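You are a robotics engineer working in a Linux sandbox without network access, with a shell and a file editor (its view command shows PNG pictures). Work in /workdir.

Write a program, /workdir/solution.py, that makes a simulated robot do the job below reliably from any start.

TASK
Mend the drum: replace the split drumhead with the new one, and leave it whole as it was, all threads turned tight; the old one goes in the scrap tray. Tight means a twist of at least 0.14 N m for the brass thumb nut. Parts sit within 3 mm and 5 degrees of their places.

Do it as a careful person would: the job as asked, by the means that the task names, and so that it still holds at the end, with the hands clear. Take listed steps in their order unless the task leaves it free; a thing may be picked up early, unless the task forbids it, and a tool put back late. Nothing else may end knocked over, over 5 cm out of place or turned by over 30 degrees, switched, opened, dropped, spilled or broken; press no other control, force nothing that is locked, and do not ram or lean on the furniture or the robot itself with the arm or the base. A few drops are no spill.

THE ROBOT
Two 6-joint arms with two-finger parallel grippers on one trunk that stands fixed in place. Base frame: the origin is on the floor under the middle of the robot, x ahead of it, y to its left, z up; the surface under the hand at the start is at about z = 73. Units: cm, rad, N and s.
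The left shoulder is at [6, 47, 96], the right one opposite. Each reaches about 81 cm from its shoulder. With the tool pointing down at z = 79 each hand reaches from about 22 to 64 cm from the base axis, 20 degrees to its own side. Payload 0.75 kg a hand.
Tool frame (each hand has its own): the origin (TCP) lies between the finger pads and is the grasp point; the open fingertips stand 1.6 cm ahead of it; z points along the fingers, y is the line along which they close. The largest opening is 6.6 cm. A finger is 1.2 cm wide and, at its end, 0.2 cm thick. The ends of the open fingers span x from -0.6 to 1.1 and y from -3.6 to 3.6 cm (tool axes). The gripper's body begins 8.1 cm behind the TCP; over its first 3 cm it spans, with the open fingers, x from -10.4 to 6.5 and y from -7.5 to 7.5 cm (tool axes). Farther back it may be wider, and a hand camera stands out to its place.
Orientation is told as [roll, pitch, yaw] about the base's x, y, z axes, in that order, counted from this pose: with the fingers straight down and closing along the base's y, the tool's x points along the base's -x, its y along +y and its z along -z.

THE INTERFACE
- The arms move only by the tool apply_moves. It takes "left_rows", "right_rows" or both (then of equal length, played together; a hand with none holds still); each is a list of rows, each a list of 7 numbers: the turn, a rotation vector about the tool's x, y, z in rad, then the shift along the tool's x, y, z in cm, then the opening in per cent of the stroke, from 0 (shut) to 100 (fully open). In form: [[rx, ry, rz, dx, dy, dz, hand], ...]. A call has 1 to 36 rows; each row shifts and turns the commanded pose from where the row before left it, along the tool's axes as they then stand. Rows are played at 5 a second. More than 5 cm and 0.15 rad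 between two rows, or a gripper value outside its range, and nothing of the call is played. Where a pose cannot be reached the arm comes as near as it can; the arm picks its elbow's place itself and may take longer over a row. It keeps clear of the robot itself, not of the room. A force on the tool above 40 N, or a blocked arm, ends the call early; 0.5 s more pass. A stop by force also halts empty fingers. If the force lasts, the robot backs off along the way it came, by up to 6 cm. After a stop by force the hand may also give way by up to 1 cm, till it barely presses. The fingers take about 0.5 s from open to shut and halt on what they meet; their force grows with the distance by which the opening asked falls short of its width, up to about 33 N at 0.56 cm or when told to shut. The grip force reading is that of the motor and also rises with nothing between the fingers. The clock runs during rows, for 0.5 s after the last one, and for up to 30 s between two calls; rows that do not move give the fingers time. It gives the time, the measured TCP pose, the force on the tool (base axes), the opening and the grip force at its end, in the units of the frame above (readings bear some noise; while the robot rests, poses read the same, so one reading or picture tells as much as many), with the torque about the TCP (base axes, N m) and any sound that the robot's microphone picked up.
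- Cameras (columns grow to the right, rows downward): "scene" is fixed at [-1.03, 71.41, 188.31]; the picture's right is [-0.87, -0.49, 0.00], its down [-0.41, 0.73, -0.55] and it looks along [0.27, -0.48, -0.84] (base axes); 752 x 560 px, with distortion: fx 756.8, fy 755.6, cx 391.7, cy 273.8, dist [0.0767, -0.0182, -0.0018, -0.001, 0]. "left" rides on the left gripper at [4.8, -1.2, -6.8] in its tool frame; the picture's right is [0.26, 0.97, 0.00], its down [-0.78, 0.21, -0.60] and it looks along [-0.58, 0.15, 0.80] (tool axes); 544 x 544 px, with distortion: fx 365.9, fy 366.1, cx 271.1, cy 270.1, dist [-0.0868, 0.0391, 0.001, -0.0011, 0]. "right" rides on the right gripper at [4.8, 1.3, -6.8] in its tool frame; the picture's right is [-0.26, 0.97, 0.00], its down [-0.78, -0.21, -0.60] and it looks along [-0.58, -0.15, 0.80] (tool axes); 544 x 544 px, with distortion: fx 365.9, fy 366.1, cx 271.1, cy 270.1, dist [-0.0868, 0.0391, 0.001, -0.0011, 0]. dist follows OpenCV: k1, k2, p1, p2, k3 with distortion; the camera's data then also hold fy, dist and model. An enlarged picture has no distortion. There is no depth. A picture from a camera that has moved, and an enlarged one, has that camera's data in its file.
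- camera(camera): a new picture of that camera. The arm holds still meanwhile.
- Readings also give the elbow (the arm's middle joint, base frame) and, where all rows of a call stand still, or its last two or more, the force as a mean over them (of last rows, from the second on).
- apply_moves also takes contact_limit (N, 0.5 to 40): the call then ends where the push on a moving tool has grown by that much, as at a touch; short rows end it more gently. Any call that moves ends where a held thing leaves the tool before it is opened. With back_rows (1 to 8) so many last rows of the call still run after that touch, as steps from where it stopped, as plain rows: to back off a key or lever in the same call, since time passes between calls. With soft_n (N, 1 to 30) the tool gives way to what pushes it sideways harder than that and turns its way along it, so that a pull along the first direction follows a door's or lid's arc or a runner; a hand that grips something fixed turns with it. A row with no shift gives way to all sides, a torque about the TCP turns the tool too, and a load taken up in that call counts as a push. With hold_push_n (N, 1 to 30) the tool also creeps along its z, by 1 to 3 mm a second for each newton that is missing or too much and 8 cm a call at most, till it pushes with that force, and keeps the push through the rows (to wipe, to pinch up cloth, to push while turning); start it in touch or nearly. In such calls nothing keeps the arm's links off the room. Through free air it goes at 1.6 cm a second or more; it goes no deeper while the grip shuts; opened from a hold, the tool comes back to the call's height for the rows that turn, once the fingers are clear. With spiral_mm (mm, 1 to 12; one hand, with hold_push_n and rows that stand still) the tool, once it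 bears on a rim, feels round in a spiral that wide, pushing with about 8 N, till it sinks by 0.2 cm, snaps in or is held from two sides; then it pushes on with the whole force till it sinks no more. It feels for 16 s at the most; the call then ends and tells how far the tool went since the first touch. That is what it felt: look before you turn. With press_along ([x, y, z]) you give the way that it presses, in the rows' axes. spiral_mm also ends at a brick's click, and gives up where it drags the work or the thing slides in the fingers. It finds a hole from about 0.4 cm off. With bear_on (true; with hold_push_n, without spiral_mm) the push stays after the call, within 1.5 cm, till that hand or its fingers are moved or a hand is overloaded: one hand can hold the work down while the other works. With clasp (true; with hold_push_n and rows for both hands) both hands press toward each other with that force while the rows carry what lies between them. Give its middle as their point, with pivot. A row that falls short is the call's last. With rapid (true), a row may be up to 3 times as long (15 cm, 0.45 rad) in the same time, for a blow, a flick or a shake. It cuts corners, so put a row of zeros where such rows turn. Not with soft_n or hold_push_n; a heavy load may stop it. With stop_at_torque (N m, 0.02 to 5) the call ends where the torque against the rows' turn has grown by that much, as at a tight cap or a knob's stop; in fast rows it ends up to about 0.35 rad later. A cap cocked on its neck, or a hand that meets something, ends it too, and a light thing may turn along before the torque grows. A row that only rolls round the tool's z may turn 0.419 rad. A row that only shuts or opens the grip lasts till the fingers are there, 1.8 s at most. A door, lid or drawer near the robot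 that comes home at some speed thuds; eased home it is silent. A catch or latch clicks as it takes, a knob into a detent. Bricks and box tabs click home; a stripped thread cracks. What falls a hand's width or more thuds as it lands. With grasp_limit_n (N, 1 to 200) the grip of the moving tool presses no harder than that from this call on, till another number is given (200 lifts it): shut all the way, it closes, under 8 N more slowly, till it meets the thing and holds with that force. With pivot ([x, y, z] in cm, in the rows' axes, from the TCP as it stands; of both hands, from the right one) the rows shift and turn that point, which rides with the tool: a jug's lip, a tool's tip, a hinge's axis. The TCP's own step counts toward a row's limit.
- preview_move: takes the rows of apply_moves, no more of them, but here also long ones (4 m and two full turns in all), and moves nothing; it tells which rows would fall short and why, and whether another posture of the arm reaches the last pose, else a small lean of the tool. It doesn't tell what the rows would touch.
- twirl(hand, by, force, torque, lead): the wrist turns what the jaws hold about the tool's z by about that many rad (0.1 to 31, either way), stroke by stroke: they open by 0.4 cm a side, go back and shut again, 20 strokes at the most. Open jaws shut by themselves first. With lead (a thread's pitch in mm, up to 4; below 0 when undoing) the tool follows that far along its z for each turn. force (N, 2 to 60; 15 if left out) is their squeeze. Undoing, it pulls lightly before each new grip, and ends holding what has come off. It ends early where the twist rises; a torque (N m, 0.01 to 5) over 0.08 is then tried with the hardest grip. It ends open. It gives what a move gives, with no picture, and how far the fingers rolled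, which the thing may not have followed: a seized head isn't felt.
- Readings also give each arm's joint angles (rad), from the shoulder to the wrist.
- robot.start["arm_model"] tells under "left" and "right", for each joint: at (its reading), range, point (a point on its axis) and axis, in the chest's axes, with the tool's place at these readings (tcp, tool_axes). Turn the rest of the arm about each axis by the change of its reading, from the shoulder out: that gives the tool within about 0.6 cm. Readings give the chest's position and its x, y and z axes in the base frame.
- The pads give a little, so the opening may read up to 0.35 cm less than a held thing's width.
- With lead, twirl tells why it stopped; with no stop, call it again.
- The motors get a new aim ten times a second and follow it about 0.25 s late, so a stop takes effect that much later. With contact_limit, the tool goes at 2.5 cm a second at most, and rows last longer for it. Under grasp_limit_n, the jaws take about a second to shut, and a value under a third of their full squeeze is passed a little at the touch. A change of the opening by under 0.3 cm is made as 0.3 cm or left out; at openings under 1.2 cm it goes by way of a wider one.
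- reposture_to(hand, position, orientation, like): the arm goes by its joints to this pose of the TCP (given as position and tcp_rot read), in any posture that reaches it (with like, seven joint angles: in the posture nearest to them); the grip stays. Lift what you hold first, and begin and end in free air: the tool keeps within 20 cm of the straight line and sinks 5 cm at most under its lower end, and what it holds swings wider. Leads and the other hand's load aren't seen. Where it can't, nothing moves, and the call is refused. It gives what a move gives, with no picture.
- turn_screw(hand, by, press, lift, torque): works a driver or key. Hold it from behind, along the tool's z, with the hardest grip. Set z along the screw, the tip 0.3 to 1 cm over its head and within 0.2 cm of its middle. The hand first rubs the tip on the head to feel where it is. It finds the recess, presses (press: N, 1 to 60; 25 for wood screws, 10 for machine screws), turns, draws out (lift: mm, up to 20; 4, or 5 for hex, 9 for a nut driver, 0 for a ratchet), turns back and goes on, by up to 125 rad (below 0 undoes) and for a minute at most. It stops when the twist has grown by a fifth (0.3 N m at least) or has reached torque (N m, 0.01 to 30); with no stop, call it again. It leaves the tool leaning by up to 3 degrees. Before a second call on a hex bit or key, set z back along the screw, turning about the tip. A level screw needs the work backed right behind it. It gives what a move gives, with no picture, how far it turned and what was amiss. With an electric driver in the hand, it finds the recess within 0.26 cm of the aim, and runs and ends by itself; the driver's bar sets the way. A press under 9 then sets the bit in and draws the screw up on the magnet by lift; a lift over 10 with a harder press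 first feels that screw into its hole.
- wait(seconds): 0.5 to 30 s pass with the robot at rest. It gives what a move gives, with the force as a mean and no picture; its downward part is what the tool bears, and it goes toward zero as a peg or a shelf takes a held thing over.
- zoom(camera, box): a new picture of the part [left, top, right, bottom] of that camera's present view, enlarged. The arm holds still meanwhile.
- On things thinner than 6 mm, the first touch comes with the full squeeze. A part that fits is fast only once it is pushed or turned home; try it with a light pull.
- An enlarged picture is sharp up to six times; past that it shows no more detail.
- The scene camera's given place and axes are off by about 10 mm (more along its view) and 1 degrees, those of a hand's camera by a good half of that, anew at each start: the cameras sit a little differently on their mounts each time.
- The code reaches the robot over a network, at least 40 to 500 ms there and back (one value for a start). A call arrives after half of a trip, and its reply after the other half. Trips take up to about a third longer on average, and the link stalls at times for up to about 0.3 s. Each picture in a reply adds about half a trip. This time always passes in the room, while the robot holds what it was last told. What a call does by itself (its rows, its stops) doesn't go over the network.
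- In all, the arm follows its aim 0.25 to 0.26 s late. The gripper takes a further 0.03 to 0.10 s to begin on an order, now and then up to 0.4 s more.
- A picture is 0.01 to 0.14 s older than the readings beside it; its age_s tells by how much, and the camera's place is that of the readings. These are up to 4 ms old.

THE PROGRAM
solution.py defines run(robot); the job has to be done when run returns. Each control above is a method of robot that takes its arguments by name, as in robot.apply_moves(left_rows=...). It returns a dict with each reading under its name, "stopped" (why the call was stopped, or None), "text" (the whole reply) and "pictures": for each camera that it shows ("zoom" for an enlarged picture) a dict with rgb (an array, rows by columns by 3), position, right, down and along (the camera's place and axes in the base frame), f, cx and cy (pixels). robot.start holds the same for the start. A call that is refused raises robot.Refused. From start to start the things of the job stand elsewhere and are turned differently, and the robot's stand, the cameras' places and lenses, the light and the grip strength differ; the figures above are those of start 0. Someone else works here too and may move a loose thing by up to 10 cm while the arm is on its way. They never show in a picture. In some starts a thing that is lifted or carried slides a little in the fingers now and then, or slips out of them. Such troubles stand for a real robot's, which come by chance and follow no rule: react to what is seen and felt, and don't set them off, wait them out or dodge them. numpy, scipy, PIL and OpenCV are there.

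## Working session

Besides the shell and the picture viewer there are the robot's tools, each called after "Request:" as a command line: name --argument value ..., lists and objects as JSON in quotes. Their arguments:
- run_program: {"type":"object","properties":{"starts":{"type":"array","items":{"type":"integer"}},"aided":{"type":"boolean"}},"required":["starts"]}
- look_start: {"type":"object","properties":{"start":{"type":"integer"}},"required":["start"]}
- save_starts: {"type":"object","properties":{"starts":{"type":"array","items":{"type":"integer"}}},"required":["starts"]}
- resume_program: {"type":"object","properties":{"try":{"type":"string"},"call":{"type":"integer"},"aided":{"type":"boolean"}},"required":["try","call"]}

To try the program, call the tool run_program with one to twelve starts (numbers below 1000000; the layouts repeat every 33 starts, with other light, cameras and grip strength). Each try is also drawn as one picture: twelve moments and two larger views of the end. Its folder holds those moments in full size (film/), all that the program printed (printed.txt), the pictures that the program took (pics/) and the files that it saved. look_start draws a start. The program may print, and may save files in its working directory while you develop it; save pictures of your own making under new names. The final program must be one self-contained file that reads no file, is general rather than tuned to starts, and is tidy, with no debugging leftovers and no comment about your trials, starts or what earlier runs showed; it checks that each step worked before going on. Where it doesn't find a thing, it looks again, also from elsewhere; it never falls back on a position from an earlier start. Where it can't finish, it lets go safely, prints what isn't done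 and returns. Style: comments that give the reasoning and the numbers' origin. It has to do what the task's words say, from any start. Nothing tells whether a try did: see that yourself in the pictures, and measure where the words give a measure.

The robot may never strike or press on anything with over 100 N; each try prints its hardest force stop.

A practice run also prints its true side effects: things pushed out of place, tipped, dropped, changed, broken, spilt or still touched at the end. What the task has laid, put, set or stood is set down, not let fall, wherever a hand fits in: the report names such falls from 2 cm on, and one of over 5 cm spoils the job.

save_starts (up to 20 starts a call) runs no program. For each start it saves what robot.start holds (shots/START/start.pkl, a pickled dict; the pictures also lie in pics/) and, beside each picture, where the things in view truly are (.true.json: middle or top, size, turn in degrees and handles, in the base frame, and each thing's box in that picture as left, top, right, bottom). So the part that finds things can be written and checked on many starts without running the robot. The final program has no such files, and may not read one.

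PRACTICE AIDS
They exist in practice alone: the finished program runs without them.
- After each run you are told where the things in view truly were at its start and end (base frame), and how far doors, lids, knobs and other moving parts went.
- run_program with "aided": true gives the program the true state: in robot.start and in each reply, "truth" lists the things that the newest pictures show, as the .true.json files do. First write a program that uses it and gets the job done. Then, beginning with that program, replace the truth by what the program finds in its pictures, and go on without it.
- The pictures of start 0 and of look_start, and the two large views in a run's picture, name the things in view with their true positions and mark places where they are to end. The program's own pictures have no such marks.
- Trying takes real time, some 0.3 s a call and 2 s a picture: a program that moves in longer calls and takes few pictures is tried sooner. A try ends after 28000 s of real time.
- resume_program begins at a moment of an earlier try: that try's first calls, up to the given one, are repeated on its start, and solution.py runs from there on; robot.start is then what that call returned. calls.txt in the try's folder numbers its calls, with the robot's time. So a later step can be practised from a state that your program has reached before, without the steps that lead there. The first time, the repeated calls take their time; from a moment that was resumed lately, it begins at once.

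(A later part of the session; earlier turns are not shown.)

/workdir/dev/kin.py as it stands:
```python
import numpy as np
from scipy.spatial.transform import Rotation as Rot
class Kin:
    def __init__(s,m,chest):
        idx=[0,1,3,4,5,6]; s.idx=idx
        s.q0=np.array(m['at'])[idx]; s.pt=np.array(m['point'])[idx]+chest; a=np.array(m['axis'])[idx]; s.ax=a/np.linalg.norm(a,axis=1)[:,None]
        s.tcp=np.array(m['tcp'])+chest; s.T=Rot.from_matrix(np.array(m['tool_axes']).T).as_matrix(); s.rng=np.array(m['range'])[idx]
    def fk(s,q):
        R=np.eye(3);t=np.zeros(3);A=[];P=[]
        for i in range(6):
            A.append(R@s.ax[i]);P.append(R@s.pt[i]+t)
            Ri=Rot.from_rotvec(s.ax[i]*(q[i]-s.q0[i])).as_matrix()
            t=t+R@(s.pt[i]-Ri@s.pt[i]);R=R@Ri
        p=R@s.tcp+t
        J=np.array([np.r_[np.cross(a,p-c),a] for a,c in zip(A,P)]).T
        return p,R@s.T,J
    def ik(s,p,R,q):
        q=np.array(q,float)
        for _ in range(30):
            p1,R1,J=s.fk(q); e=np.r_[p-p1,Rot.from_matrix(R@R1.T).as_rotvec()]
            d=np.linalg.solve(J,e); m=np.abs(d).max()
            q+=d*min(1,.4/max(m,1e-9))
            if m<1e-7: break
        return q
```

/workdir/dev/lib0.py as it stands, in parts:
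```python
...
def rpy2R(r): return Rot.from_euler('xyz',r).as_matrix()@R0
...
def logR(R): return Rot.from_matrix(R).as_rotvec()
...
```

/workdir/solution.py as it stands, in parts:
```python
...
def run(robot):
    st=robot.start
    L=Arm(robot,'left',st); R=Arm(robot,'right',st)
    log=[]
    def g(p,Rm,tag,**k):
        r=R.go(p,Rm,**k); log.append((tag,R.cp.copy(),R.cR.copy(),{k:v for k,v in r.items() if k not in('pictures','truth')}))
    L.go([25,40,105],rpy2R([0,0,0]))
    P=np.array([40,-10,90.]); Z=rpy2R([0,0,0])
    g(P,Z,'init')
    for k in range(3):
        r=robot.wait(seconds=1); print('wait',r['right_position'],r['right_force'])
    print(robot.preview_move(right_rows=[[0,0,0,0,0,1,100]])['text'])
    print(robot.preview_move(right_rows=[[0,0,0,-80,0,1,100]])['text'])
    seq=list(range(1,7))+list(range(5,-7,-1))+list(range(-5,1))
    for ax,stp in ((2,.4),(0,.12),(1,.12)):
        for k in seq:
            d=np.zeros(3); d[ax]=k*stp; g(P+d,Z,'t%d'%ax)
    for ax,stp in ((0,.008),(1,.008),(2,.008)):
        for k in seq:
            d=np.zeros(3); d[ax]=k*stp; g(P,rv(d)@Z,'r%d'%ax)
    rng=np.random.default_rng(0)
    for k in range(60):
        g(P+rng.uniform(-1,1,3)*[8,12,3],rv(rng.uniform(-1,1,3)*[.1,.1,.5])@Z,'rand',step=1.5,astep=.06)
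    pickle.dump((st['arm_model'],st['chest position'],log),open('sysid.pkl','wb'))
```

```bash
cd /workdir; ls runs; ls runs/005*; head -20 runs/005*/printed.txt | cut -c1-400
```

```text
002_start1
004_start0
005_start0
calls.txt
film
film.png
pics
printed.txt
solution.py
sysid.pkl
left cmd [ 25.  40. 105.] [0. 0. 0.] err [ 0.07 -0.04 -0.04] [-0.016 -0.005  0.002] f [ 6.2 -1.1  1.6] w 6.6 t 3.0 None
right cmd [ 40. -10.  90.] [0. 0. 0.] err [-0.26 -0.01  0.09] [-0.009  0.007  0.003] f [-7.1 -8.8 -0.1] w 6.6 t 5.3 None
wait [39.83, -9.91, 90.11] [-8.4, -7.6, 0.6]
wait [39.86, -9.9, 90.12] [-7.3, -7.0, 1.1]
wait [39.88, -9.88, 90.12] [-6.6, -7.1, -0.1]
every row is in reach
right hand would fall short: row 1 (row 1: the arm is stretched; short by 68.3 cm and 0.0 rad; no clear posture reaches the last pose from here)
right cmd [ 40.  -10.   90.4] [0. 0. 0.] err [-0.15  0.08 -0.25] [-0.007  0.005  0.004] f [-6.3 -6.  -2.7] w 6.6 t 11.3 None
right cmd [ 40.  -10.   90.8] [0. 0. 0.] err [-0.14  0.1  -0.43] [-0.009  0.007  0.003] f [-3.8 -2.7 -1.4] w 6.6 t 12.2 None
right cmd [ 40.  -10.   91.2] [0. 0. 0.] err [-0.22  0.04 -0.68] [-0.012  0.01   0.003] f [-4.3 -4.8 -3.3] w 6.6 t 13.0 None
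right cmd [ 40.  -10.   91.6] [0. 0. 0.] err [-0.2   0.02 -0.78] [-0.015  0.014  0.004] f [-2.3 -2.9 -4.1] w 6.6 t 13.9 None
right cmd [ 40. -10.  92.] [0. 0. 0.] err [-0.18  0.04 -0.93] [-0.017  0.014  0.004] f [-2.4 -2.6 -4.7] w 6.6 t 14.8 None
right cmd [ 40.  -10.   92.4] [0. 0. 0.] err [-0.25 -0.03 -1.21] [-0.021  0.019  0.004] f [-0.2  0.7 -4.6] w 6.6 t 15.6 None
right cmd [ 40. -10.  92.] [0. 0. 0.] err [-0.19  0.05 -0.78] [-0.018  0.016  0.004] f [ 4.4  5.  -0.8] w 6.6 t 16.4 None
right cmd [ 40.  -10.   91.6] [0. 0. 0.] err [-0.04  0.16 -0.35] [-0.01   0.009  0.003] f [4.7 4.9 1.3] w 6.6 t 17.3 None
right cmd [ 40.  -10.   91.2] [0. 0. 0.] err [ 0.    0.24 -0.14] [-0.007  0.005  0.004] f [4.9 5.1 1.5] w 6.6 t 18.1 None
right cmd [ 40.  -10.   90.8] [0. 0. 0.] err [ 0.01  0.18 -0.02] [-0.005  0.004  0.003] f [4.5 6.  1.5] w 6.6 t 19.0 None
right cmd [ 40.  -10.   90.4] [0. 0. 0.] err [0.   0.19 0.18] [-0.003  0.002  0.003] f [3.6 3.9 1.5] w 6.6 t 19.9 None
right cmd [ 40. -10.  90.] [0. 0. 0.] err [0.08 0.29 0.48] [ 0.002 -0.002  0.004] f [2.  1.7 5. ] w 6.6 t 20.7 None
right cmd [ 40.  -10.   89.6] [0. 0. 0.] err [0.02 0.23 0.5 ] [ 0.002 -0.004  0.004] f [1.6 2.  3.5] w 6.6 t 21.6 None
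```

```bash
cd /workdir; sed -n 20,175p runs/005*/printed.txt | sed -e 's/right cmd //' -e 's/ w 6.6//' -e 's/ None//' | tr -s ' ' | awk 'NR<=60 || NR%2==0' | cut -c1-130
```

```text
[ 40. -10. 89.6] [0. 0. 0.] err [0.02 0.23 0.5 ] [ 0.002 -0.004 0.004] f [1.6 2. 3.5] t 21.6
[ 40. -10. 89.2] [0. 0. 0.] err [0.04 0.22 0.56] [ 0.003 -0.004 0.004] f [0.6 1.5 4. ] t 22.4
[ 40. -10. 88.8] [0. 0. 0.] err [0.05 0.22 0.57] [ 0.003 -0.004 0.004] f [0.8 1.4 3.1] t 23.3
[ 40. -10. 88.4] [0. 0. 0.] err [0.09 0.25 0.58] [ 0.003 -0.004 0.004] f [1. 0.7 4.2] t 24.1
[ 40. -10. 88.] [0. 0. 0.] err [0.06 0.2 0.59] [ 0.003 -0.004 0.004] f [0.1 1.5 4. ] t 25.0
[ 40. -10. 87.6] [0. 0. 0.] err [0.11 0.25 0.56] [ 0.003 -0.004 0.004] f [0.4 0.5 4. ] t 25.8
[ 40. -10. 88.] [0. 0. 0.] err [0.06 0.2 0.14] [ 0.002 -0.002 0.004] f [-0.1 -1.7 -0.4] t 26.7
[ 40. -10. 88.4] [0. 0. 0.] err [-0.1 0.02 -0.26] [-0.007 0.005 0.003] f [-2.7 -2.8 -0.9] t 27.5
[ 40. -10. 88.8] [0. 0. 0.] err [-0.17 -0.04 -0.51] [-0.012 0.011 0.004] f [-4.6 -4.1 -3.5] t 28.4
[ 40. -10. 89.2] [0. 0. 0.] err [-0.18 -0.05 -0.76] [-0.014 0.012 0.003] f [-2.3 -3.1 -4.1] t 29.2
[ 40. -10. 89.6] [0. 0. 0.] err [-0.19 -0.05 -0.87] [-0.017 0.016 0.003] f [-2.7 -2.1 -3.7] t 30.1
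[ 40. -10. 90.] [0. 0. 0.] err [-0.14 -0.02 -1. ] [-0.017 0.016 0.003] f [-1.4 -1.5 -4.7] t 30.9
[ 40.12 -10. 90. ] [0. 0. 0.] err [-0.25 -0.01 -0.96] [-0.017 0.016 0.003] f [-1.5 -0.9 -4.7] t 31.8
[ 40.24 -10. 90. ] [0. 0. 0.] err [-0.22 0.03 -0.71] [-0.014 0.012 0.003] f [-3.2 -3.6 -3.9] t 32.6
[ 40.36 -10. 90. ] [0. 0. 0.] err [-0.24 0.04 -0.62] [-0.012 0.01 0.003] f [-4.3 -3.7 -2.6] t 33.5
[ 40.48 -10. 90. ] [0. 0. 0.] err [-0.27 0.04 -0.5 ] [-0.012 0.01 0.003] f [-4.1 -4.7 -2.7] t 34.3
[ 40.6 -10. 90. ] [0. 0. 0.] err [-0.2 -0.01 -0.39] [-0.009 0.009 0.003] f [-4.8 -5. -3.6] t 35.2
[ 40.72 -10. 90. ] [0. 0. 0.] err [-0.18 0. -0.19] [-0.007 0.005 0.003] f [-6.6 -7. -0.5] t 36.0
[ 40.6 -10. 90. ] [0. 0. 0.] err [-0.05 0.01 -0.18] [-0.007 0.005 0.003] f [-4.7 -4.7 -1.4] t 36.9
[ 40.48 -10. 90. ] [0. 0. 0.] err [ 0.07 0.01 -0.18] [-0.007 0.005 0.003] f [4.5 3.8 1. ] t 37.7
[ 40.36 -10. 90. ] [0. 0. 0.] err [ 0.18 0.01 -0.18] [-0.007 0.005 0.003] f [4.6 3.5 1.1] t 38.6
[ 40.24 -10. 90. ] [0. 0. 0.] err [ 0.13 0.04 -0.32] [-0.009 0.007 0.003] f [ 4.3 5.4 -0.6] t 39.5
[ 40.12 -10. 90. ] [0. 0. 0.] err [ 0.13 -0.06 -0.54] [-0.012 0.01 0.004] f [ 8.2 8. -0.3] t 40.3
[ 40. -10. 90.] [0. 0. 0.] err [ 0.07 -0.06 -0.74] [-0.015 0.014 0.004] f [9.5 9.8 0. ] t 41.1
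[ 39.88 -10. 90. ] [0. 0. 0.] err [ 0.07 0. -0.76] [-0.015 0.014 0.004] f [ 9.7 9.7 -0.9] t 42.0
[ 39.76 -10. 90. ] [0. 0. 0.] err [ 0.13 -0.08 -0.89] [-0.017 0.015 0.004] f [10.1 11.2 -0.9] t 42.9
[ 39.64 -10. 90. ] [0. 0. 0.] err [ 0.06 -0.05 -1.04] [-0.019 0.018 0.003] f [11.1 11.7 -1.4] t 43.7
[ 39.52 -10. 90. ] [0. 0. 0.] err [ 0.04 -0.14 -0.99] [-0.019 0.018 0.003] f [10.5 11. -1.5] t 44.6
[ 39.4 -10. 90. ] [0. 0. 0.] err [ 0.07 -0.13 -1.05] [-0.019 0.018 0.003] f [10.8 11.1 -1.6] t 45.4
[ 39.28 -10. 90. ] [0. 0. 0.] err [ 0.09 -0.06 -1.02] [-0.019 0.018 0.003] f [ 9.1 9.6 -2.4] t 46.3
[ 39.4 -10. 90. ] [0. 0. 0.] err [-0.03 -0.06 -1.01] [-0.019 0.018 0.003] f [ 5.7 7.1 -2.5] t 47.1
[ 39.52 -10. 90. ] [0. 0. 0.] err [-0.15 -0.06 -0.99] [-0.019 0.016 0.003] f [ 3.3 4.3 -2.7] t 48.0
[ 39.64 -10. 90. ] [0. 0. 0.] err [-0.24 -0.03 -0.93] [-0.017 0.016 0.004] f [-1.5 -2.5 -3.8] t 48.8
[ 39.76 -10. 90. ] [0. 0. 0.] err [-0.22 0. -0.75] [-0.015 0.014 0.004] f [-3. -2.7 -3.9] t 49.7
[ 39.88 -10. 90. ] [0. 0. 0.] err [-0.26 0.02 -0.68] [-0.014 0.012 0.003] f [-3.8 -4.5 -3. ] t 50.5
[ 40. -10. 90.] [0. 0. 0.] err [-0.24 0.05 -0.49] [-0.012 0.01 0.004] f [-4.9 -4.6 -3.4] t 51.4
[40. -9.88 90. ] [0. 0. 0.] err [-0.14 0. -0.27] [-0.007 0.007 0.004] f [-6. -6.2 -1.9] t 52.2
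[40. -9.76 90. ] [0. 0. 0.] err [-0.05 0. -0.14] [-0.005 0.003 0.004] f [-6.2 -7.6 -2. ] t 53.1
[40. -9.64 90. ] [0. 0. 0.] err [-0.03 -0.09 -0.05] [-0.005 0.003 0.004] f [-6.6 -7.8 -2.5] t 53.9
[40. -9.52 90. ] [0. 0. 0.] err [-0.03 -0.1 0.07] [-0.004 0.001 0.004] f [-8.3 -8.5 -0.8] t 54.8
[40. -9.4 90. ] [0. 0. 0.] err [ 0.01 -0.13 0.14] [-0.004 0.001 0.004] f [-8.8 -9.7 -1. ] t 55.6
[40. -9.28 90. ] [0. 0. 0.] err [-0.06 -0.07 0.08] [-0.004 0.001 0.004] f [-8.2 -9.7 -1.3] t 56.5
[40. -9.4 90. ] [0. 0. 0.] err [-0.06 0.05 0.08] [-0.004 0.001 0.004] f [-4.9 -4.9 0. ] t 57.3
[40. -9.52 90. ] [0. 0. 0.] err [-0.06 0.17 0.08] [-0.004 0.001 0.004] f [-2.5 -2.1 0.7] t 58.2
[40. -9.64 90. ] [0. 0. 0.] err [-0.07 0.27 0.05] [-0.004 0.001 0.004] f [3.9 4.7 2. ] t 59.0
[40. -9.76 90. ] [0. 0. 0.] err [-0.08 0.18 -0.15] [-0.009 0.007 0.004] f [4.7 6. 1.8] t 59.9
[40. -9.88 90. ] [0. 0. 0.] err [-0.13 0.19 -0.34] [-0.011 0.008 0.004] f [6.1 6.1 1.5] t 60.8
[ 40. -10. 90.] [0. 0. 0.] err [-0.14 0.11 -0.58] [-0.013 0.01 0.004] f [7.1 9.2 0.5] t 61.6
[ 40. -10.12 90. ] [0. 0. 0.] err [-0.13 0.14 -0.66] [-0.014 0.012 0.004] f [ 7.3 9.6 -0.4] t 62.5
[ 40. -10.24 90. ] [0. 0. 0.] err [-0.11 0.19 -0.76] [-0.014 0.012 0.004] f [ 9.7 9.3 -0.7] t 63.3
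[ 40. -10.36 90. ] [0. 0. 0.] err [-0.07 0.12 -0.87] [-0.017 0.015 0.003] f [ 9.9 11.3 0.3] t 64.2
[ 40. -10.48 90. ] [0. 0. 0.] err [-0.09 0.1 -1.02] [-0.019 0.017 0.003] f [11.6 11.7 -1.3] t 65.0
[ 40. -10.6 90. ] [0. 0. 0.] err [-0.12 0.07 -0.96] [-0.019 0.017 0.003] f [11. 11. -2.1] t 65.9
[ 40. -10.72 90. ] [0. 0. 0.] err [-0.06 0.11 -0.96] [-0.019 0.017 0.003] f [10.9 10.6 -1.7] t 66.7
[ 40. -10.6 90. ] [0. 0. 0.] err [-0.04 -0.03 -0.95] [-0.019 0.016 0.002] f [ 7.7 8.1 -2.8] t 67.6
[ 40. -10.48 90. ] [0. 0. 0.] err [-0.04 -0.15 -0.93] [-0.017 0.016 0.002] f [ 5.5 5.8 -2.7] t 68.4
[ 40. -10.36 90. ] [0. 0. 0.] err [-0.04 -0.26 -0.91] [-0.017 0.016 0.002] f [-1.9 -2. -3.9] t 69.3
[ 40. -10.24 90. ] [0. 0. 0.] err [-0.12 -0.15 -0.85] [-0.016 0.014 0.003] f [-2.7 -2.9 -2.9] t 70.1
[ 40. -10.12 90. ] [0. 0. 0.] err [-0.03 -0.17 -0.56] [-0.012 0.01 0.004] f [-3.2 -4.1 -2.9] t 71.0
[ 40. -10. 90.] [0. 0. 0.] err [-0.04 -0.24 -0.52] [-0.012 0.01 0.004] f [-1.9 -3. -1.7] t 71.8
[ 40. -10. 90.] [0.016 0. 0. ] err [ 0.01 0.03 -0.59] [-0.014 0.009 0.001] f [7.3 7.3 0. ] t 73.5
[ 40. -10. 90.] [0.032 0. 0. ] err [ 0.01 0.05 -0.83] [-0.02 0.01 0.004] f [8.4 9.9 0.9] t 75.2
[ 40. -10. 90.] [0.048 0. 0. ] err [-0.04 0.01 -1.02] [-0.02 0.014 0.002] f [10.6 10.8 -1.8] t 76.9
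[ 40. -10. 90.] [0.032 0. 0. ] err [-0.02 0.02 -0.99] [-0.004 0.014 0.002] f [ 3.6 4.9 -2.8] t 78.6
[ 40. -10. 90.] [0.016 0. 0. ] err [-0.06 -0.16 -0.58] [-0.009 0.012 0.002] f [-3.8 -4.3 -2.5] t 80.3
[ 40. -10. 90.] [0. 0. 0.] err [-0.02 -0.11 -0.25] [0.002 0.009 0.002] f [-3.9 -4.4 -1.2] t 82.0
[ 40. -10. 90.] [-0.016 0. 0. ] err [-0.03 -0.07 0.16] [ 0.002 -0.002 0.002] f [-7.7 -8.8 -1.3] t 83.8
[ 40. -10. 90.] [-0.032 0. 0. ] err [-0.03 -0.06 0.12] [0.006 0.002 0.002] f [-6.6 -7.6 -0.9] t 85.5
[ 40. -10. 90.] [-0.048 0. 0. ] err [-0.09 -0.03 0.1 ] [0.006 0.003 0.002] f [ -8.3 -10.5 -0.6] t 87.2
[ 40. -10. 90.] [-0.032 0. 0. ] err [0.04 0.1 0.08] [-0.001 -0.003 0.001] f [3.6 3.5 2.6] t 88.9
[ 40. -10. 90.] [-0.016 0. 0. ] err [-0.01 0.11 -0.29] [-0.005 0.005 0.002] f [6.3 7.7 1.2] t 90.6
[ 40. -10. 90.] [0. 0. 0.] err [-0.03 0.13 -0.72] [-0.01 0.009 0.002] f [ 8.4 9.8 -0.6] t 92.3
[ 40. -10. 90.] [0. 0.016 0. ] err [-0.17 -0.01 -0.55] [-0.014 0.007 0.003] f [-4.5 -4.5 -3.7] t 94.0
[ 40. -10. 90.] [0. 0.032 0. ] err [-0.05 0. -0.19] [-0.003 0.001 0.003] f [-4.4 -4.4 -1.3] t 95.7
[ 40. -10. 90.] [0. 0.048 0. ] err [-0.1 0. 0.12] [ 0.002 -0.005 0.003] f [-8. -8.3 -0.7] t 97.4
[ 40. -10. 90.] [0. 0.032 0. ] err [0.06 0. 0.1 ] [-0. 0.006 0.002] f [ 0.1 -0.7 0.6] t 99.1
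[ 40. -10. 90.] [0. 0.016 0. ] err [ 0.11 0.15 -0.06] [-0.004 0.007 0.002] f [4.7 5.4 1.1] t 100.8
[ 40. -10. 90.] [0. 0. 0.] err [ 0.07 0.06 -0.64] [-0.005 0.014 0.002] f [ 6.8 9.9 -0.3] t 102.6
[ 40. -10. 90.] [ 0. -0.016 0. ] err [-0.01 -0.04 -1.06] [-0.014 0.019 0.004] f [10.7 11.9 -1.6] t 104.3
[ 40. -10. 90.] [ 0. -0.032 0. ] err [ 0.05 -0.01 -1. ] [-0.015 0.02 0.002] f [11.1 12.3 -1.1] t 106.0
[ 40. -10. 90.] [ 0. -0.048 0. ] err [ 0.05 -0.04 -1.02] [-0.016 0.02 -0.003] f [10.5 11.3 -1.1] t 107.7
[ 40. -10. 90.] [ 0. -0.032 0. ] err [-0.21 -0.05 -0.96] [-0.014 0.015 -0. ] f [-0.5 -2.2 -3.6] t 109.4
[ 40. -10. 90.] [ 0. -0.016 0. ] err [-0.26 -0.04 -0.71] [-0.011 0.009 0.002] f [-2.6 -3.6 -2.1] t 111.1
[ 40. -10. 90.] [0. 0. 0.] err [-0.17 -0.02 -0.22] [-0.009 -0. 0.002] f [-6.2 -6.9 -2.8] t 112.8
[ 40. -10. 90.] [0. 0. 0.016] err [-0.07 -0.03 -0.14] [-0. 0.005 -0. ] f [0.4 0.1 0.7] t 114.5
[ 40. -10. 90.] [0. 0. 0.032] err [ 0.01 -0.03 0.04] [-0.003 0.003 0. ] f [-2.8 -3.5 0.2] t 116.4
[ 40. -10. 90.] [0. 0. 0.048] err [ 0.05 0.07 -0.04] [ 0.003 0.002 -0.003] f [1.4 2.2 1. ] t 118.2
[ 40. -10. 90.] [0. 0. 0.032] err [ 0.05 -0.02 -0.08] [-0.002 0.002 0.005] f [-4.4 -5.6 -1.8] t 119.9
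[ 40. -10. 90.] [0. 0. 0.016] err [ 0. 0.03 -0.05] [-0. 0.004 0.006] f [-4.1 -3.7 -0.6] t 121.6
[ 40. -10. 90.] [0. 0. 0.] err [-0.03 0.06 -0.05] [0.002 0.005 0.004] f [-2.4 -3.9 -0.6] t 123.3
[ 40. -10. 90.] [ 0. 0. -0.016] err [ 0.05 0.05 -0.04] [0. 0.001 0.004] f [1.7 2.6 1.1] t 125.0
[ 40. -10. 90.] [ 0. 0. -0.032] err [ 0.02 0.07 -0.05] [0.002 0.004 0.002] f [-3.2 -2.3 0. ] t 126.7
[ 40. -10. 90.] [ 0. 0. -0.048] err [ 0.02 0.09 -0.07] [0.002 0.004 0.004] f [-2.4 -3.9 -0.3] t 128.4
[ 40. -10. 90.] [ 0. 0. -0.032] err [ 0.01 0.01 -0.04] [-0.002 0.004 -0.005] f [-3.2 -3.8 -1.4] t 130.1
[ 40. -10. 90.] [ 0. 0. -0.016] err [-0.01 0.05 -0.04] [ 0. 0.005 -0.005] f [-3.1 -4.1 -0.2] t 131.8
[ 40. -10. 90.] [0. 0. 0.] err [ 0.03 0.06 -0.1 ] [ 0. 0.002 -0.005] f [ 0.9 0.6 -0.5] t 133.6
[41.71 -4.49 90.26] [ 0.068 0.082 -0.495] err [ 0.08 -0.04 0.14] [-0. 0. 0.006] f [ -9.5 -12.2 -2.1] t 139.7
[ 36.8 -11.86 87.17] [-0.072 0.039 0.146] err [-0.07 0.09 0.1 ] [-0. 0.005 -0.001] f [2.9 2.7 1.5] t 145.4
[ 43.02 -12.67 87.81] [ 0.044 0.009 -0.19 ] err [0.12 0.13 0.48] [ 0.008 -0.001 0.005] f [0.3 0.2 3.9] t 149.1
[ 41.51 -13.89 89.35] [ 0.075 -0.059 0.121] err [-0.06 0.04 -0.89] [-0.012 0.018 -0.005] f [ 9.9 9.4 -1.7] t 154.2
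[ 37.38 -18.39 89.7 ] [ 0.069 -0.039 -0.45 ] err [-0.05 0.07 -0.65] [-0.008 0.018 -0.003] f [ 8.4 8. -1.4] t 159.9
[35.19 0.61 89.19] [-0.071 0.042 0.426] err [-0. -0.06 0.05] [ 0. 0.002 -0.004] f [ -9.9 -15.2 -1.7] t 166.0
[ 47.18 -10.96 91.55] [0. 0.006 0.286] err [ 0.06 -0.02 -1.35] [-0.018 0.023 -0.005] f [16.7 15.5 -0.7] t 169.9
[46.84 1.23 87.09] [0.092 0.076 0.461] err [-3.21 -2.18 1.42] [ 0.002 -0.054 -0.09 ] f [-4.9 -5.6 1.6] t 174.1
[44.83 0.16 88.6 ] [ 0.005 -0.013 0.431] err [-3.38 -2.13 1.47] [ 0.012 -0.057 -0.088] f [-10.8 -14.5 -1.1] t 180.4
[44.13 -9.69 92.57] [-0.099 0.048 -0.436] err [-4.51 -2.15 1.27] [ 0.011 -0.057 -0.09 ] f [-8.5 -9. -2.1] t 186.7
[ 46.21 -16.58 87.75] [-0.042 0.018 0.054] err [-4.91 -2.23 1.28] [ 0.012 -0.055 -0.093] f [-7. -6.9 0.5] t 190.6
[ 47.35 -13.13 90.32] [ 0.006 0.072 -0.354] err [-4.69 -2.19 0.34] [-0.002 -0.039 -0.084] f [11.4 9.6 -1.4] t 194.9
```

```bash
cd /workdir; python3 - <<'E'
import pickle,sys,numpy as np
sys.path.insert(0,'dev')
from kin import *; from lib0 import *
np.set_printoptions(precision=3,suppress=True,linewidth=160)
m,ch,log=pickle.load(open('runs/005_start0/sysid.pkl','rb'))
for i,(tag,cp,cR,r) in enumerate(log):
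    e=np.array(r['right_position'])-cp
    if np.linalg.norm(e)>3: print(i,log[i-1][1],cp,r['text']); break
K=Kin(m['right'],np.array(ch))
D=[];T=[];FE=[]
for tag,cp,cR,r in log[:i]:
    q=np.array(r['right_joint angles'])[K.idx]
    p,R,J=K.fk(q); pr=np.array(r['right_position']); Rr=rpy2R(r['right_tcp_rot'])
    FE.append(np.r_[p-pr,logR(R@Rr.T)])
    qm=K.ik(pr,Rr,q); qc=K.ik(cp,cR,q)
    Jm=J.copy(); Jm[:3]/=100
    tau=Jm.T@np.r_[r['right_force'],r['right_moment']]
    D.append(qm-qc);T.append(tau)
D=np.array(D);T=np.array(T);FE=np.array(FE)
print('fk err',FE.mean(0),FE.std(0))
for j in range(6):
    A=np.c_[D[:,j],np.ones(len(D))]; c=np.linalg.lstsq(A,T[:,j],rcond=None)[0]
    print(j,'dq range',D[:,j].min().round(4),D[:,j].max().round(4),'K',c,'res',(A@c-T[:,j]).std().round(3),'tau',T[:,j].min().round(2),T[:,j].max().round(2))
import matplotlib; matplotlib.use('Agg'); import matplotlib.pyplot as plt
f,a=plt.subplots(6,1,figsize=(12,11))
Q=np.array([K.ik(l[1],l[2],K.q0) for l in log[:i]])
for j in range(6):
    a[j].plot(Q[:145,j]-Q[0,j],'k.-'); a[j].plot((Q+D)[:145,j]-Q[0,j],'r.-'); a[j].grid()
plt.tight_layout(); plt.savefig('dev/v.png',dpi=90)
E
```

```text
160 [38.634 -4.372 91.267] [46.839  1.23  87.088] time_s: 174.1
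left_position: [24.84, 40.1, 104.91]
left_tcp_rot: [-0.017, -0.001, 0.004]
left_force: [0.2, -0.7, 0.5]
left_moment: [0.04, 0.01, 0.04]
left_width: 6.6
left_gripper_force: 0.0
left_joint angles: [0.335, -0.532, 0.0, 2.103, 0.016, 1.564, 0.339]
left_elbow: [-3.51, 50.28, 124.91]
right_position: [43.63, -0.95, 88.51]
right_tcp_rot: [0.072, 0.026, 0.37]
right_force: [-4.9, -5.6, 1.6]
right_moment: [0.15, -0.23, -0.08]
right_width: 6.6
right_gripper_force: 0.0
right_joint angles: [0.86, 1.133, 0.0, 0.269, 0.077, 1.731, 0.503]
right_elbow: [25.4, -24.51, 103.31]
right hand out of reach, approached as far as the arm can: row 6 (row 6: joint 2 at its end (1 is at the shoulder); short by 1.5 cm and 0.035 rad)
right joints allow a turn about the tool's z of: [2.443, -3.491]
chest position: [0.0, -0.01, 95.98]
chest axes: [[1.0, 0.0, 0.0], [0.0, 1.0, 0.0], [0.0, 0.0, 1.0]]
fk err [ 0.002 -0.01  -0.016  0.     0.    -0.   ] [0.027 0.026 0.036 0.001 0.001 0.001]
0 dq range -0.0053 0.0054 K [21.493 -0.012] res 0.256 tau -0.54 0.89
1 dq range -0.0086 0.0376 K [0.075 0.375] res 1.083 tau -2.43 2.55
2 dq range -0.0651 0.0143 K [188.      1.188] res 1.946 tau -4.73 4.03
3 dq range -0.0067 0.0108 K [ 3.426 -0.009] res 0.114 tau -0.36 0.4
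4 dq range -0.0076 0.0419 K [-106.956    0.468] res 1.549 tau -4.34 3.4
5 dq range -0.0121 0.0074 K [1.581 0.005] res 0.023 tau -0.06 0.07Traceback (most recent call last):
  File "<stdin>", line 24, in <module>
ModuleNotFoundError: No module named 'matplotlib'
```

```bash
cd /workdir; cat > dev/tips.py <<'E'
import pickle,sys,numpy as np,cv2
sys.path.insert(0,'dev')
from lib0 import *
def proj(pic,P):
    C=np.array([pic['right'],pic['down'],pic['along']]); X=(np.array(P)-pic['position'])@C.T
    K=np.array([[pic['f'],0,pic['cx']],[0,pic.get('fy',pic['f']),pic['cy']],[0,0,1]])
    return cv2.projectPoints(X,np.zeros(3),np.zeros(3),K,np.array(pic.get('dist',np.zeros(5)),float))[0][:,0]
tiles=[]
for s in [0,1,2,3,4,5]:
  for side in ['right','left']:
    d=pickle.load(open(f'shots/{s}/start.pkl','rb')); pic=d['pictures'][side]
    p=np.array(d[side+'_position']);R=rpy2R(d[side+'_tcp_rot'])
    print(s,side,((pic['position']-p)@R).round(2),(np.array([pic['right'],pic['along']])@R).round(3).ravel(),pic['f'],pic['fy'],pic['cx'],pic['cy'],pic['dist'])
    im=(255*(pic['rgb'][:,:,::-1]/255.)**.55).astype(np.uint8).copy()
    T=[[x,y,1.6] for x in(-.6,.6) for y in(-3.5,-3.3,3.3,3.5)]
    for u in proj(pic,p+np.array(T)@R.T): cv2.circle(im,tuple(np.round(u).astype(int)),1,(0,0,255),-1)
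    tiles.append(im[130:])
cv2.imwrite('dev/v.png',np.vstack([np.hstack(tiles[i:i+3]) for i in range(0,9,3)]))
E
python3 dev/tips.py
```

```text
0 right [ 4.73  1.3  -6.85] [-0.256  0.967 -0.    -0.577 -0.153  0.802] 365.9 366.1 271.1 270.1 [-0.0868  0.0391  0.001  -0.0011  0.    ]
0 left [ 4.76 -1.34 -6.79] [ 0.257  0.966  0.001 -0.578  0.153  0.802] 365.9 366.1 271.1 270.1 [-0.0868  0.0391  0.001  -0.0011  0.    ]
1 right [ 4.71  1.25 -6.83] [-0.257  0.966  0.002 -0.576 -0.154  0.802] 365.9 366.1 271.1 270.1 [-0.0868  0.0391  0.001  -0.0011  0.    ]
1 left [ 4.81 -1.28 -6.8 ] [ 0.256  0.967  0.001 -0.576  0.151  0.804] 365.9 366.1 271.1 270.1 [-0.0868  0.0391  0.001  -0.0011  0.    ]
2 right [ 4.82  1.26 -6.81] [-0.256  0.967 -0.    -0.577 -0.153  0.802] 365.9 366.1 271.1 270.1 [-0.0868  0.0391  0.001  -0.0011  0.    ]
2 left [ 4.67 -1.26 -6.77] [ 0.256  0.967  0.002 -0.577  0.151  0.803] 365.9 366.1 271.1 270.1 [-0.0868  0.0391  0.001  -0.0011  0.    ]
3 right [ 4.81  1.3  -6.85] [-0.257  0.967 -0.    -0.577 -0.153  0.802] 365.9 366.1 271.1 270.1 [-0.0868  0.0391  0.001  -0.0011  0.    ]
3 left [ 4.64 -1.27 -6.82] [ 0.256  0.967  0.001 -0.576  0.152  0.803] 365.9 366.1 271.1 270.1 [-0.0868  0.0391  0.001  -0.0011  0.    ]
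4 right [ 4.73  1.21 -6.83] [-0.256  0.967  0.001 -0.576 -0.153  0.803] 365.9 366.1 271.1 270.1 [-0.0868  0.0391  0.001  -0.0011  0.    ]
4 left [ 4.82 -1.16 -6.78] [ 0.257  0.967  0.001 -0.577  0.153  0.802] 365.9 366.1 271.1 270.1 [-0.0868  0.0391  0.001  -0.0011  0.    ]
5 right [ 4.76  1.17 -6.82] [-0.255  0.967  0.001 -0.575 -0.152  0.804] 365.9 366.1 271.1 270.1 [-0.0868  0.0391  0.001  -0.0011  0.    ]
5 left [ 4.79 -1.17 -6.79] [ 0.256  0.967 -0.    -0.576  0.153  0.803] 365.9 366.1 271.1 270.1 [-0.0868  0.0391  0.001  -0.0011  0.    ]
```

View /workdir/dev/v.png

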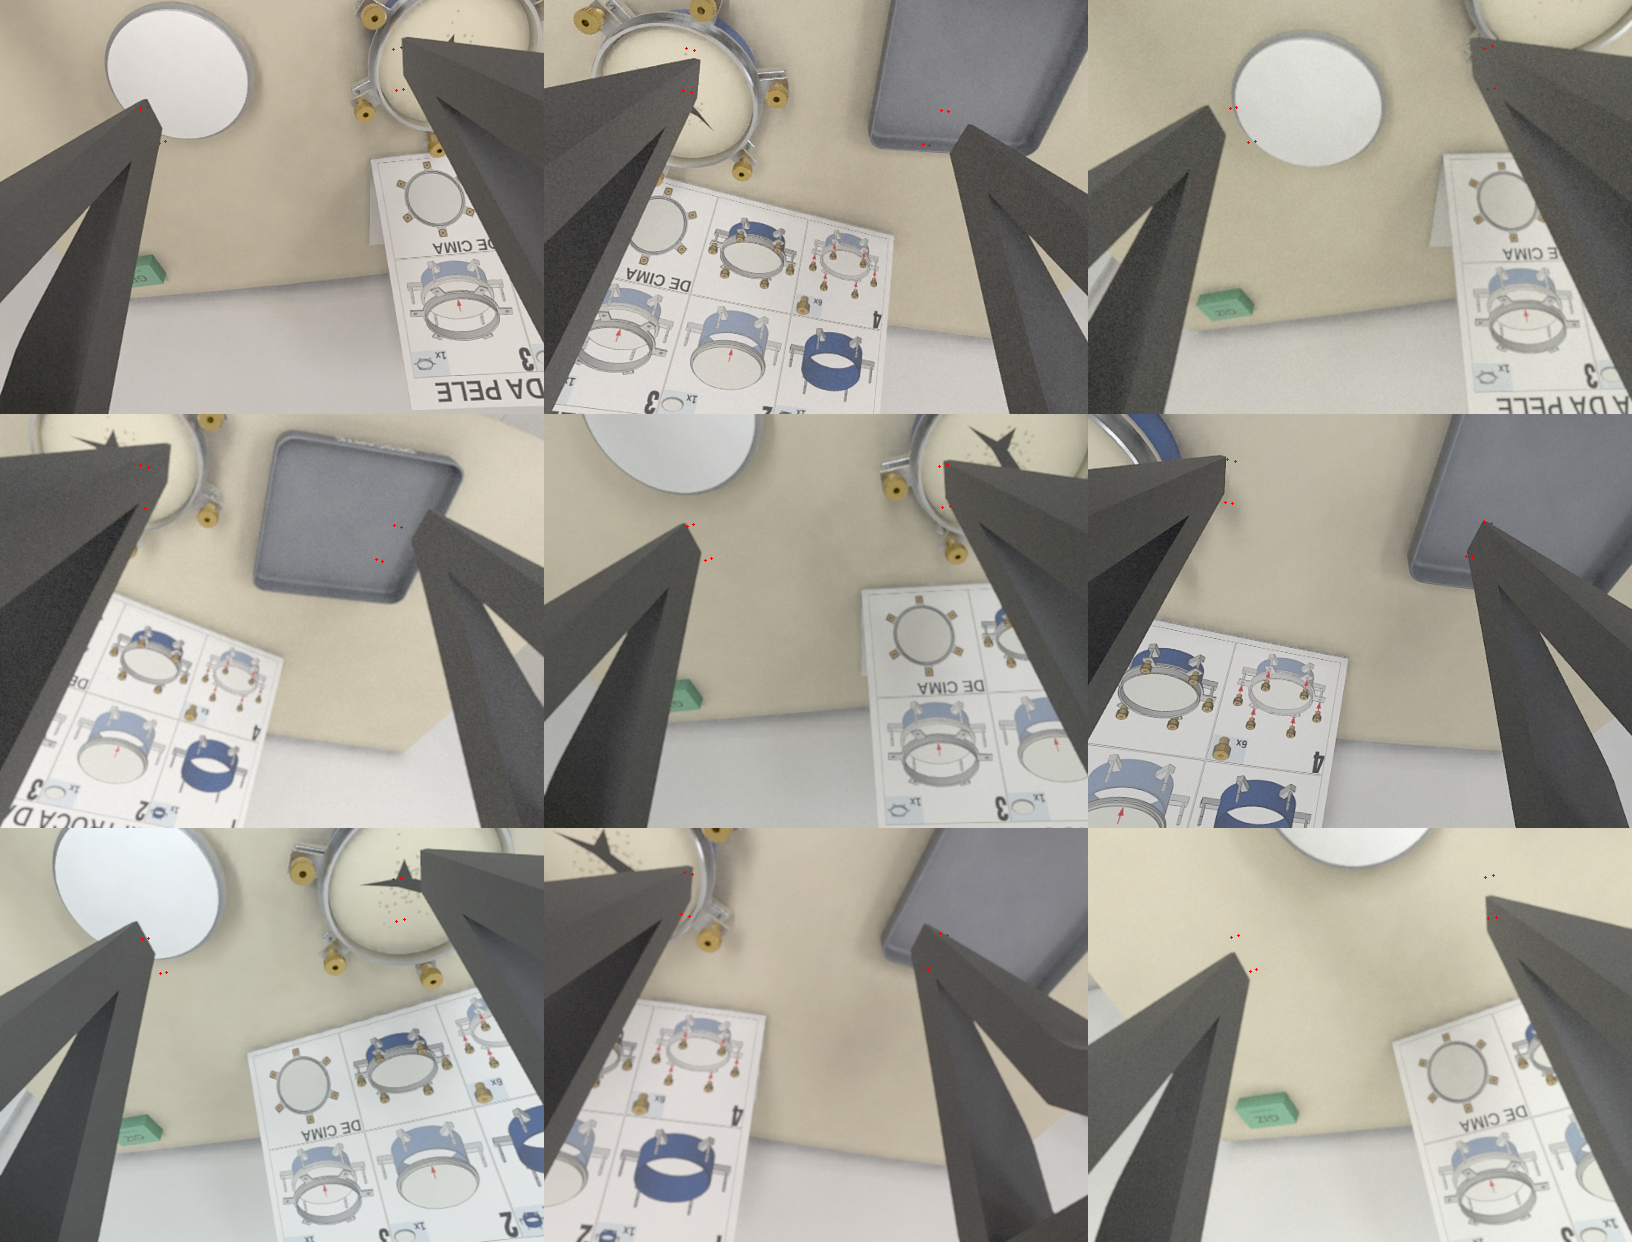

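```bash
cd /workdir; cat > dev/plot.py <<'E'
import numpy as np, cv2
def plot(panels,out,w=1200,h=170):
    ims=[]
    for name,series in panels:
        im=np.full((h,w,3),255,np.uint8); lo=min(np.min(s) for s in series); hi=max(np.max(s) for s in series)+1e-9
        for s,c in zip(series,[(0,0,0),(0,0,255),(255,0,0),(0,150,0)]):
            pts=np.c_[np.linspace(5,w-5,len(s)),h-8-(np.array(s)-lo)/(hi-lo)*(h-16)].astype(np.int32)
            cv2.polylines(im,[pts],False,c,1,cv2.LINE_AA)
            for p in pts: cv2.circle(im,tuple(p),2,c,-1)
        cv2.putText(im,f'{name} {lo:.4f}..{hi:.4f}',(5,14),0,.5,(0,100,0),1); im[-1]=128; ims.append(im)
    cv2.imwrite(out,np.vstack(ims))
E
python3 - <<'E'
import pickle,sys,numpy as np
sys.path.insert(0,'dev')
from kin import *; from lib0 import *; from plot import plot
np.set_printoptions(precision=3,suppress=True,linewidth=160)
m,ch,log=pickle.load(open('runs/005_start0/sysid.pkl','rb'))
K=Kin(m['right'],np.array(ch)); log=log[:145]
Q=np.array([np.array(l[3]['right_joint angles'])[K.idx] for l in log])
C=np.array([K.ik(l[1],l[2],q) for l,q in zip(log,Q)])
print(Q[0])
plot([(f'j{j}',[C[:,j],Q[:,j]]) for j in range(6)],'dev/v.png')
E
```

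```text
[0.831 0.576 1.26  0.    1.318 0.827]
```

View /workdir/dev/v.png

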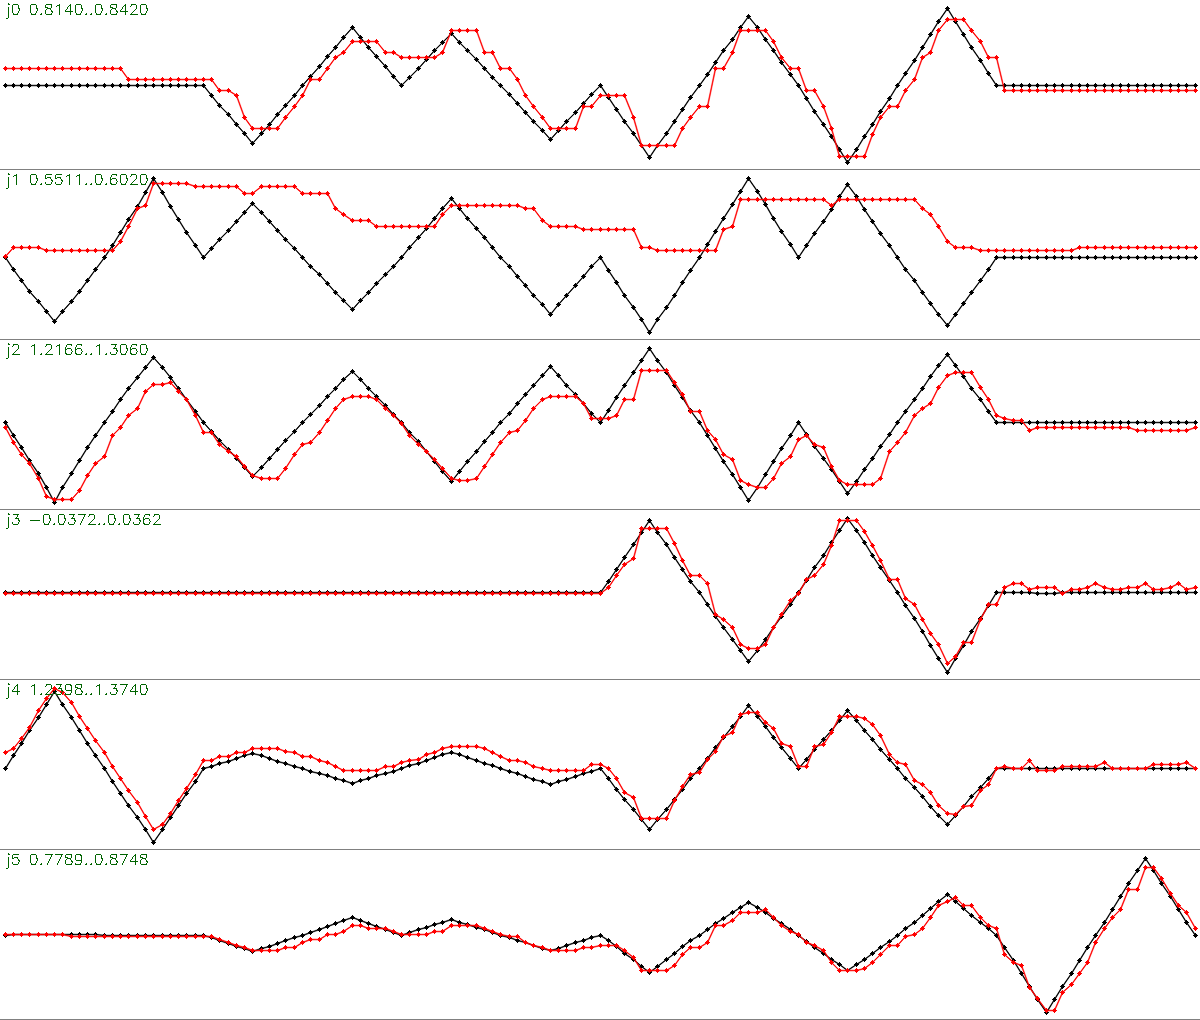

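```bash
cd /workdir; python3 - <<'E'
import pickle,sys,numpy as np
sys.path.insert(0,'dev')
from kin import *; from lib0 import *; from plot import plot
np.set_printoptions(precision=4,suppress=True,linewidth=160)
m,ch,log=pickle.load(open('runs/005_start0/sysid.pkl','rb'))
K=Kin(m['right'],np.array(ch)); log=log[:160]
Q=np.array([np.array(l[3]['right_joint angles'])[K.idx] for l in log])
Qm=np.array([K.ik(np.array(l[3]['right_position']),rpy2R(l[3]['right_tcp_rot']),q) for l,q in zip(log,Q)])
print('ik vs read',(Qm-Q)[:145].mean(0),(Qm-Q)[:145].std(0))
C=np.array([K.ik(l[1],l[2],q) for l,q in zip(log,Q)])
T=[]
for l,q in zip(log,Q):
    J=K.fk(q)[2]; J[:3]/=100; T.append(J.T@np.r_[l[3]['right_force'],l[3]['right_moment']])
T=np.array(T); D=Qm-C
for j in range(6):
    A=np.c_[T[:145,j],np.ones(145)]; c=np.linalg.lstsq(A,D[:145,j],rcond=None)[0]
    print(j,'e range',np.percentile(D[:145,j],[3,97]),'1/K',c,'K',1/c[0],'res',(A@c-D[:145,j]).std().round(4))
print(np.c_[Q[145:,1:3],D[145:],T[145:]].round(3))
E
```

```text
ik vs read [ 0.0002  0.0001 -0.0007 -0.0002  0.0006  0.    ] [0.0006 0.0009 0.0012 0.0008 0.0011 0.0008]
0 e range [-0.0032  0.0045] 1/K [0.0022 0.0008] K 461.287307911272 res 0.0024
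1 e range [-0.0035  0.029 ] 1/K [0.0002 0.0111] K 5677.050236211481 res 0.01
2 e range [-0.0179  0.0058] 1/K [ 0.0022 -0.0062] K 448.2379988541693 res 0.0043
3 e range [-0.0045  0.0065] 1/K [-0.0002  0.0006] K -5228.408957543363 res 0.0027
4 e range [-0.0047  0.0143] 1/K [-0.0015  0.0058] K -666.9947121338317 res 0.0047
5 e range [-0.008   0.0042] 1/K [ 0.0308 -0.002 ] K 32.42550341452057 res 0.0033
[[ 0.593  1.318  0.    -0.005 -0.006  0.007  0.002  0.004  0.036 -1.771 -1.11   0.038 -0.034  0.047]
 [ 0.75   0.942 -0.002  0.001 -0.007  0.     0.007 -0.007 -0.373  1.791  4.03  -0.361  2.851  0.016]
 [ 0.557  1.288 -0.002  0.026 -0.011  0.011  0.005  0.005 -0.132  0.001 -3.623  0.053 -2.814  0.027]
 [ 0.545  1.417  0.001  0.001 -0.006  0.004  0.008  0.    -0.221 -0.81  -1.389 -0.032 -0.522  0.019]
 [ 0.529  1.292 -0.002  0.025  0.005  0.001 -0.001 -0.001 -0.003  2.552  0.838 -0.133 -0.717  0.004]
 [ 0.583  1.311 -0.002 -0.004 -0.01   0.006  0.008 -0.008 -0.039 -1.744 -0.984  0.078  0.16   0.023]
 [ 1.005  0.382 -0.002  0.003 -0.004  0.007  0.003 -0.008  0.279  1.186  2.385  0.158  2.765 -0.011]
 [ 0.49   1.468  0.     0.024 -0.009  0.003  0.006  0.004  0.07   0.009 -3.552  0.019 -2.478 -0.018]
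 [ 0.712  0.965 -0.002 -0.009  0.014 -0.001 -0.006 -0.008  0.166  1.24   3.606 -0.11   2.667 -0.003]
 [ 0.304  1.747 -0.001  0.021 -0.008  0.007  0.007 -0.001  0.055 -0.06  -3.378  0.124 -2.144  0.043]
 [ 0.379  1.679 -0.002 -0.006  0.003  0.005  0.002  0.003  0.194  0.95   3.169  0.082  1.599  0.031]
 [ 0.908  0.686 -0.001 -0.003  0.004  0.002 -0.     0.003  0.285  2.001  4.033  0.189  3.398 -0.016]
 [ 1.103  0.283 -0.004  0.036 -0.065  0.     0.042  0.004 -0.129  0.592  1.333 -0.156  1.81   0.025]
 [ 0.794  0.864 -0.001  0.038 -0.024  0.001  0.016  0.003  0.35  -0.726 -4.727  0.199 -4.341  0.028]
 [ 0.642  1.148 -0.003  0.035 -0.022  0.006  0.019 -0.008  0.109 -0.691 -4.471  0.148 -3.375 -0.011]]
```

```bash
cd /workdir; python3 - <<'E'
import pickle,sys,numpy as np
sys.path.insert(0,'dev')
from kin import *; from lib0 import *; from plot import plot
np.set_printoptions(precision=3,suppress=True,linewidth=160)
m,ch,log=pickle.load(open('runs/005_start0/sysid.pkl','rb'))
K=Kin(m['right'],np.array(ch)); log=log[:145]
Q=np.array([np.array(l[3]['right_joint angles'])[K.idx] for l in log])
C=np.array([K.ik(l[1],l[2],q) for l,q in zip(log,Q)])
F=np.array([np.r_[l[3]['right_force'],l[3]['right_moment']] for l in log]); D=Q-C
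A=np.c_[F,np.ones(145)]
c=np.linalg.lstsq(A,D,rcond=None)[0]; print(c.T*1000); print('res',(A@c-D).std(0)*1000,D.std(0)*1000)
A=np.c_[D,np.ones(145)]
c=np.linalg.lstsq(A,F,rcond=None)[0]; print(c.T); print('res',(A@c-F).std(0),F.std(0))
J=K.fk(Q[0])[2]; J[:3]/=100; print(J)
print([l[3]['right_moment'] for l in log[::12]])
E
```

```text
[[ -0.605   0.455  -0.185 -13.926  -9.402 -26.562   0.386]
 [  0.662   0.685  -3.192   1.604   8.45  -17.046   7.257]
 [ -0.449  -0.201  -1.225  -5.116 -11.461  -8.609  -6.53 ]
 [  0.321  -0.197   0.408  19.907  13.182  18.844   1.154]
 [  0.297  -0.373  -0.053  -4.516  22.648 -16.661   5.931]
 [ -0.74    0.554  -0.18  -18.251 -12.961 -40.732  -2.142]]
res [2.234 2.828 3.709 2.37  3.662 2.968] [ 2.468 10.129  7.015  2.689  5.208  3.292]
[[-216.517  326.274 -768.583   97.25  -509.393  178.257   -4.109]
 [-173.787  356.009 -861.909  105.126 -599.175  213.577   -4.388]
 [ -17.436 -147.196 -297.174   63.915  -71.037   43.087   -0.563]
 [   6.542   -0.747   21.592    1.147    5.792   -7.742    0.087]
 [  -6.96     1.614  -13.34    12.466    6.69     6.877   -0.14 ]
 [  -0.769   -0.584   -2.207   -1.905   -2.789   -1.64     0.007]]
res [2.174 2.356 0.885 0.099 0.089 0.022] [5.938 6.476 1.975 0.163 0.157 0.024]
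[[-0.37  -0.04  -0.188 -0.143 -0.135 -0.   ]
 [ 0.337 -0.044 -0.206  0.13  -0.147 -0.   ]
 [ 0.    -0.5   -0.287 -0.     0.002  0.   ]
 [ 0.    -0.739 -0.739  0.651 -0.739 -0.008]
 [ 0.     0.674  0.674  0.713  0.674 -0.009]
 [ 1.     0.     0.    -0.262  0.    -1.   ]]
[[-0.17, 0.16, -0.03], [-0.19, 0.15, 0.0], [0.2, -0.18, -0.02], [-0.15, 0.14, 0.0], [0.15, -0.12, -0.01], [-0.18, 0.14, -0.03], [0.12, -0.1, -0.02], [0.15, -0.02, 0.01], [-0.23, 0.09, 0.01], [-0.16, 0.24, 0.03], [0.15, -0.24, 0.0], [0.08, -0.16, 0.05], [0.11, -0.2, -0.03]]
```

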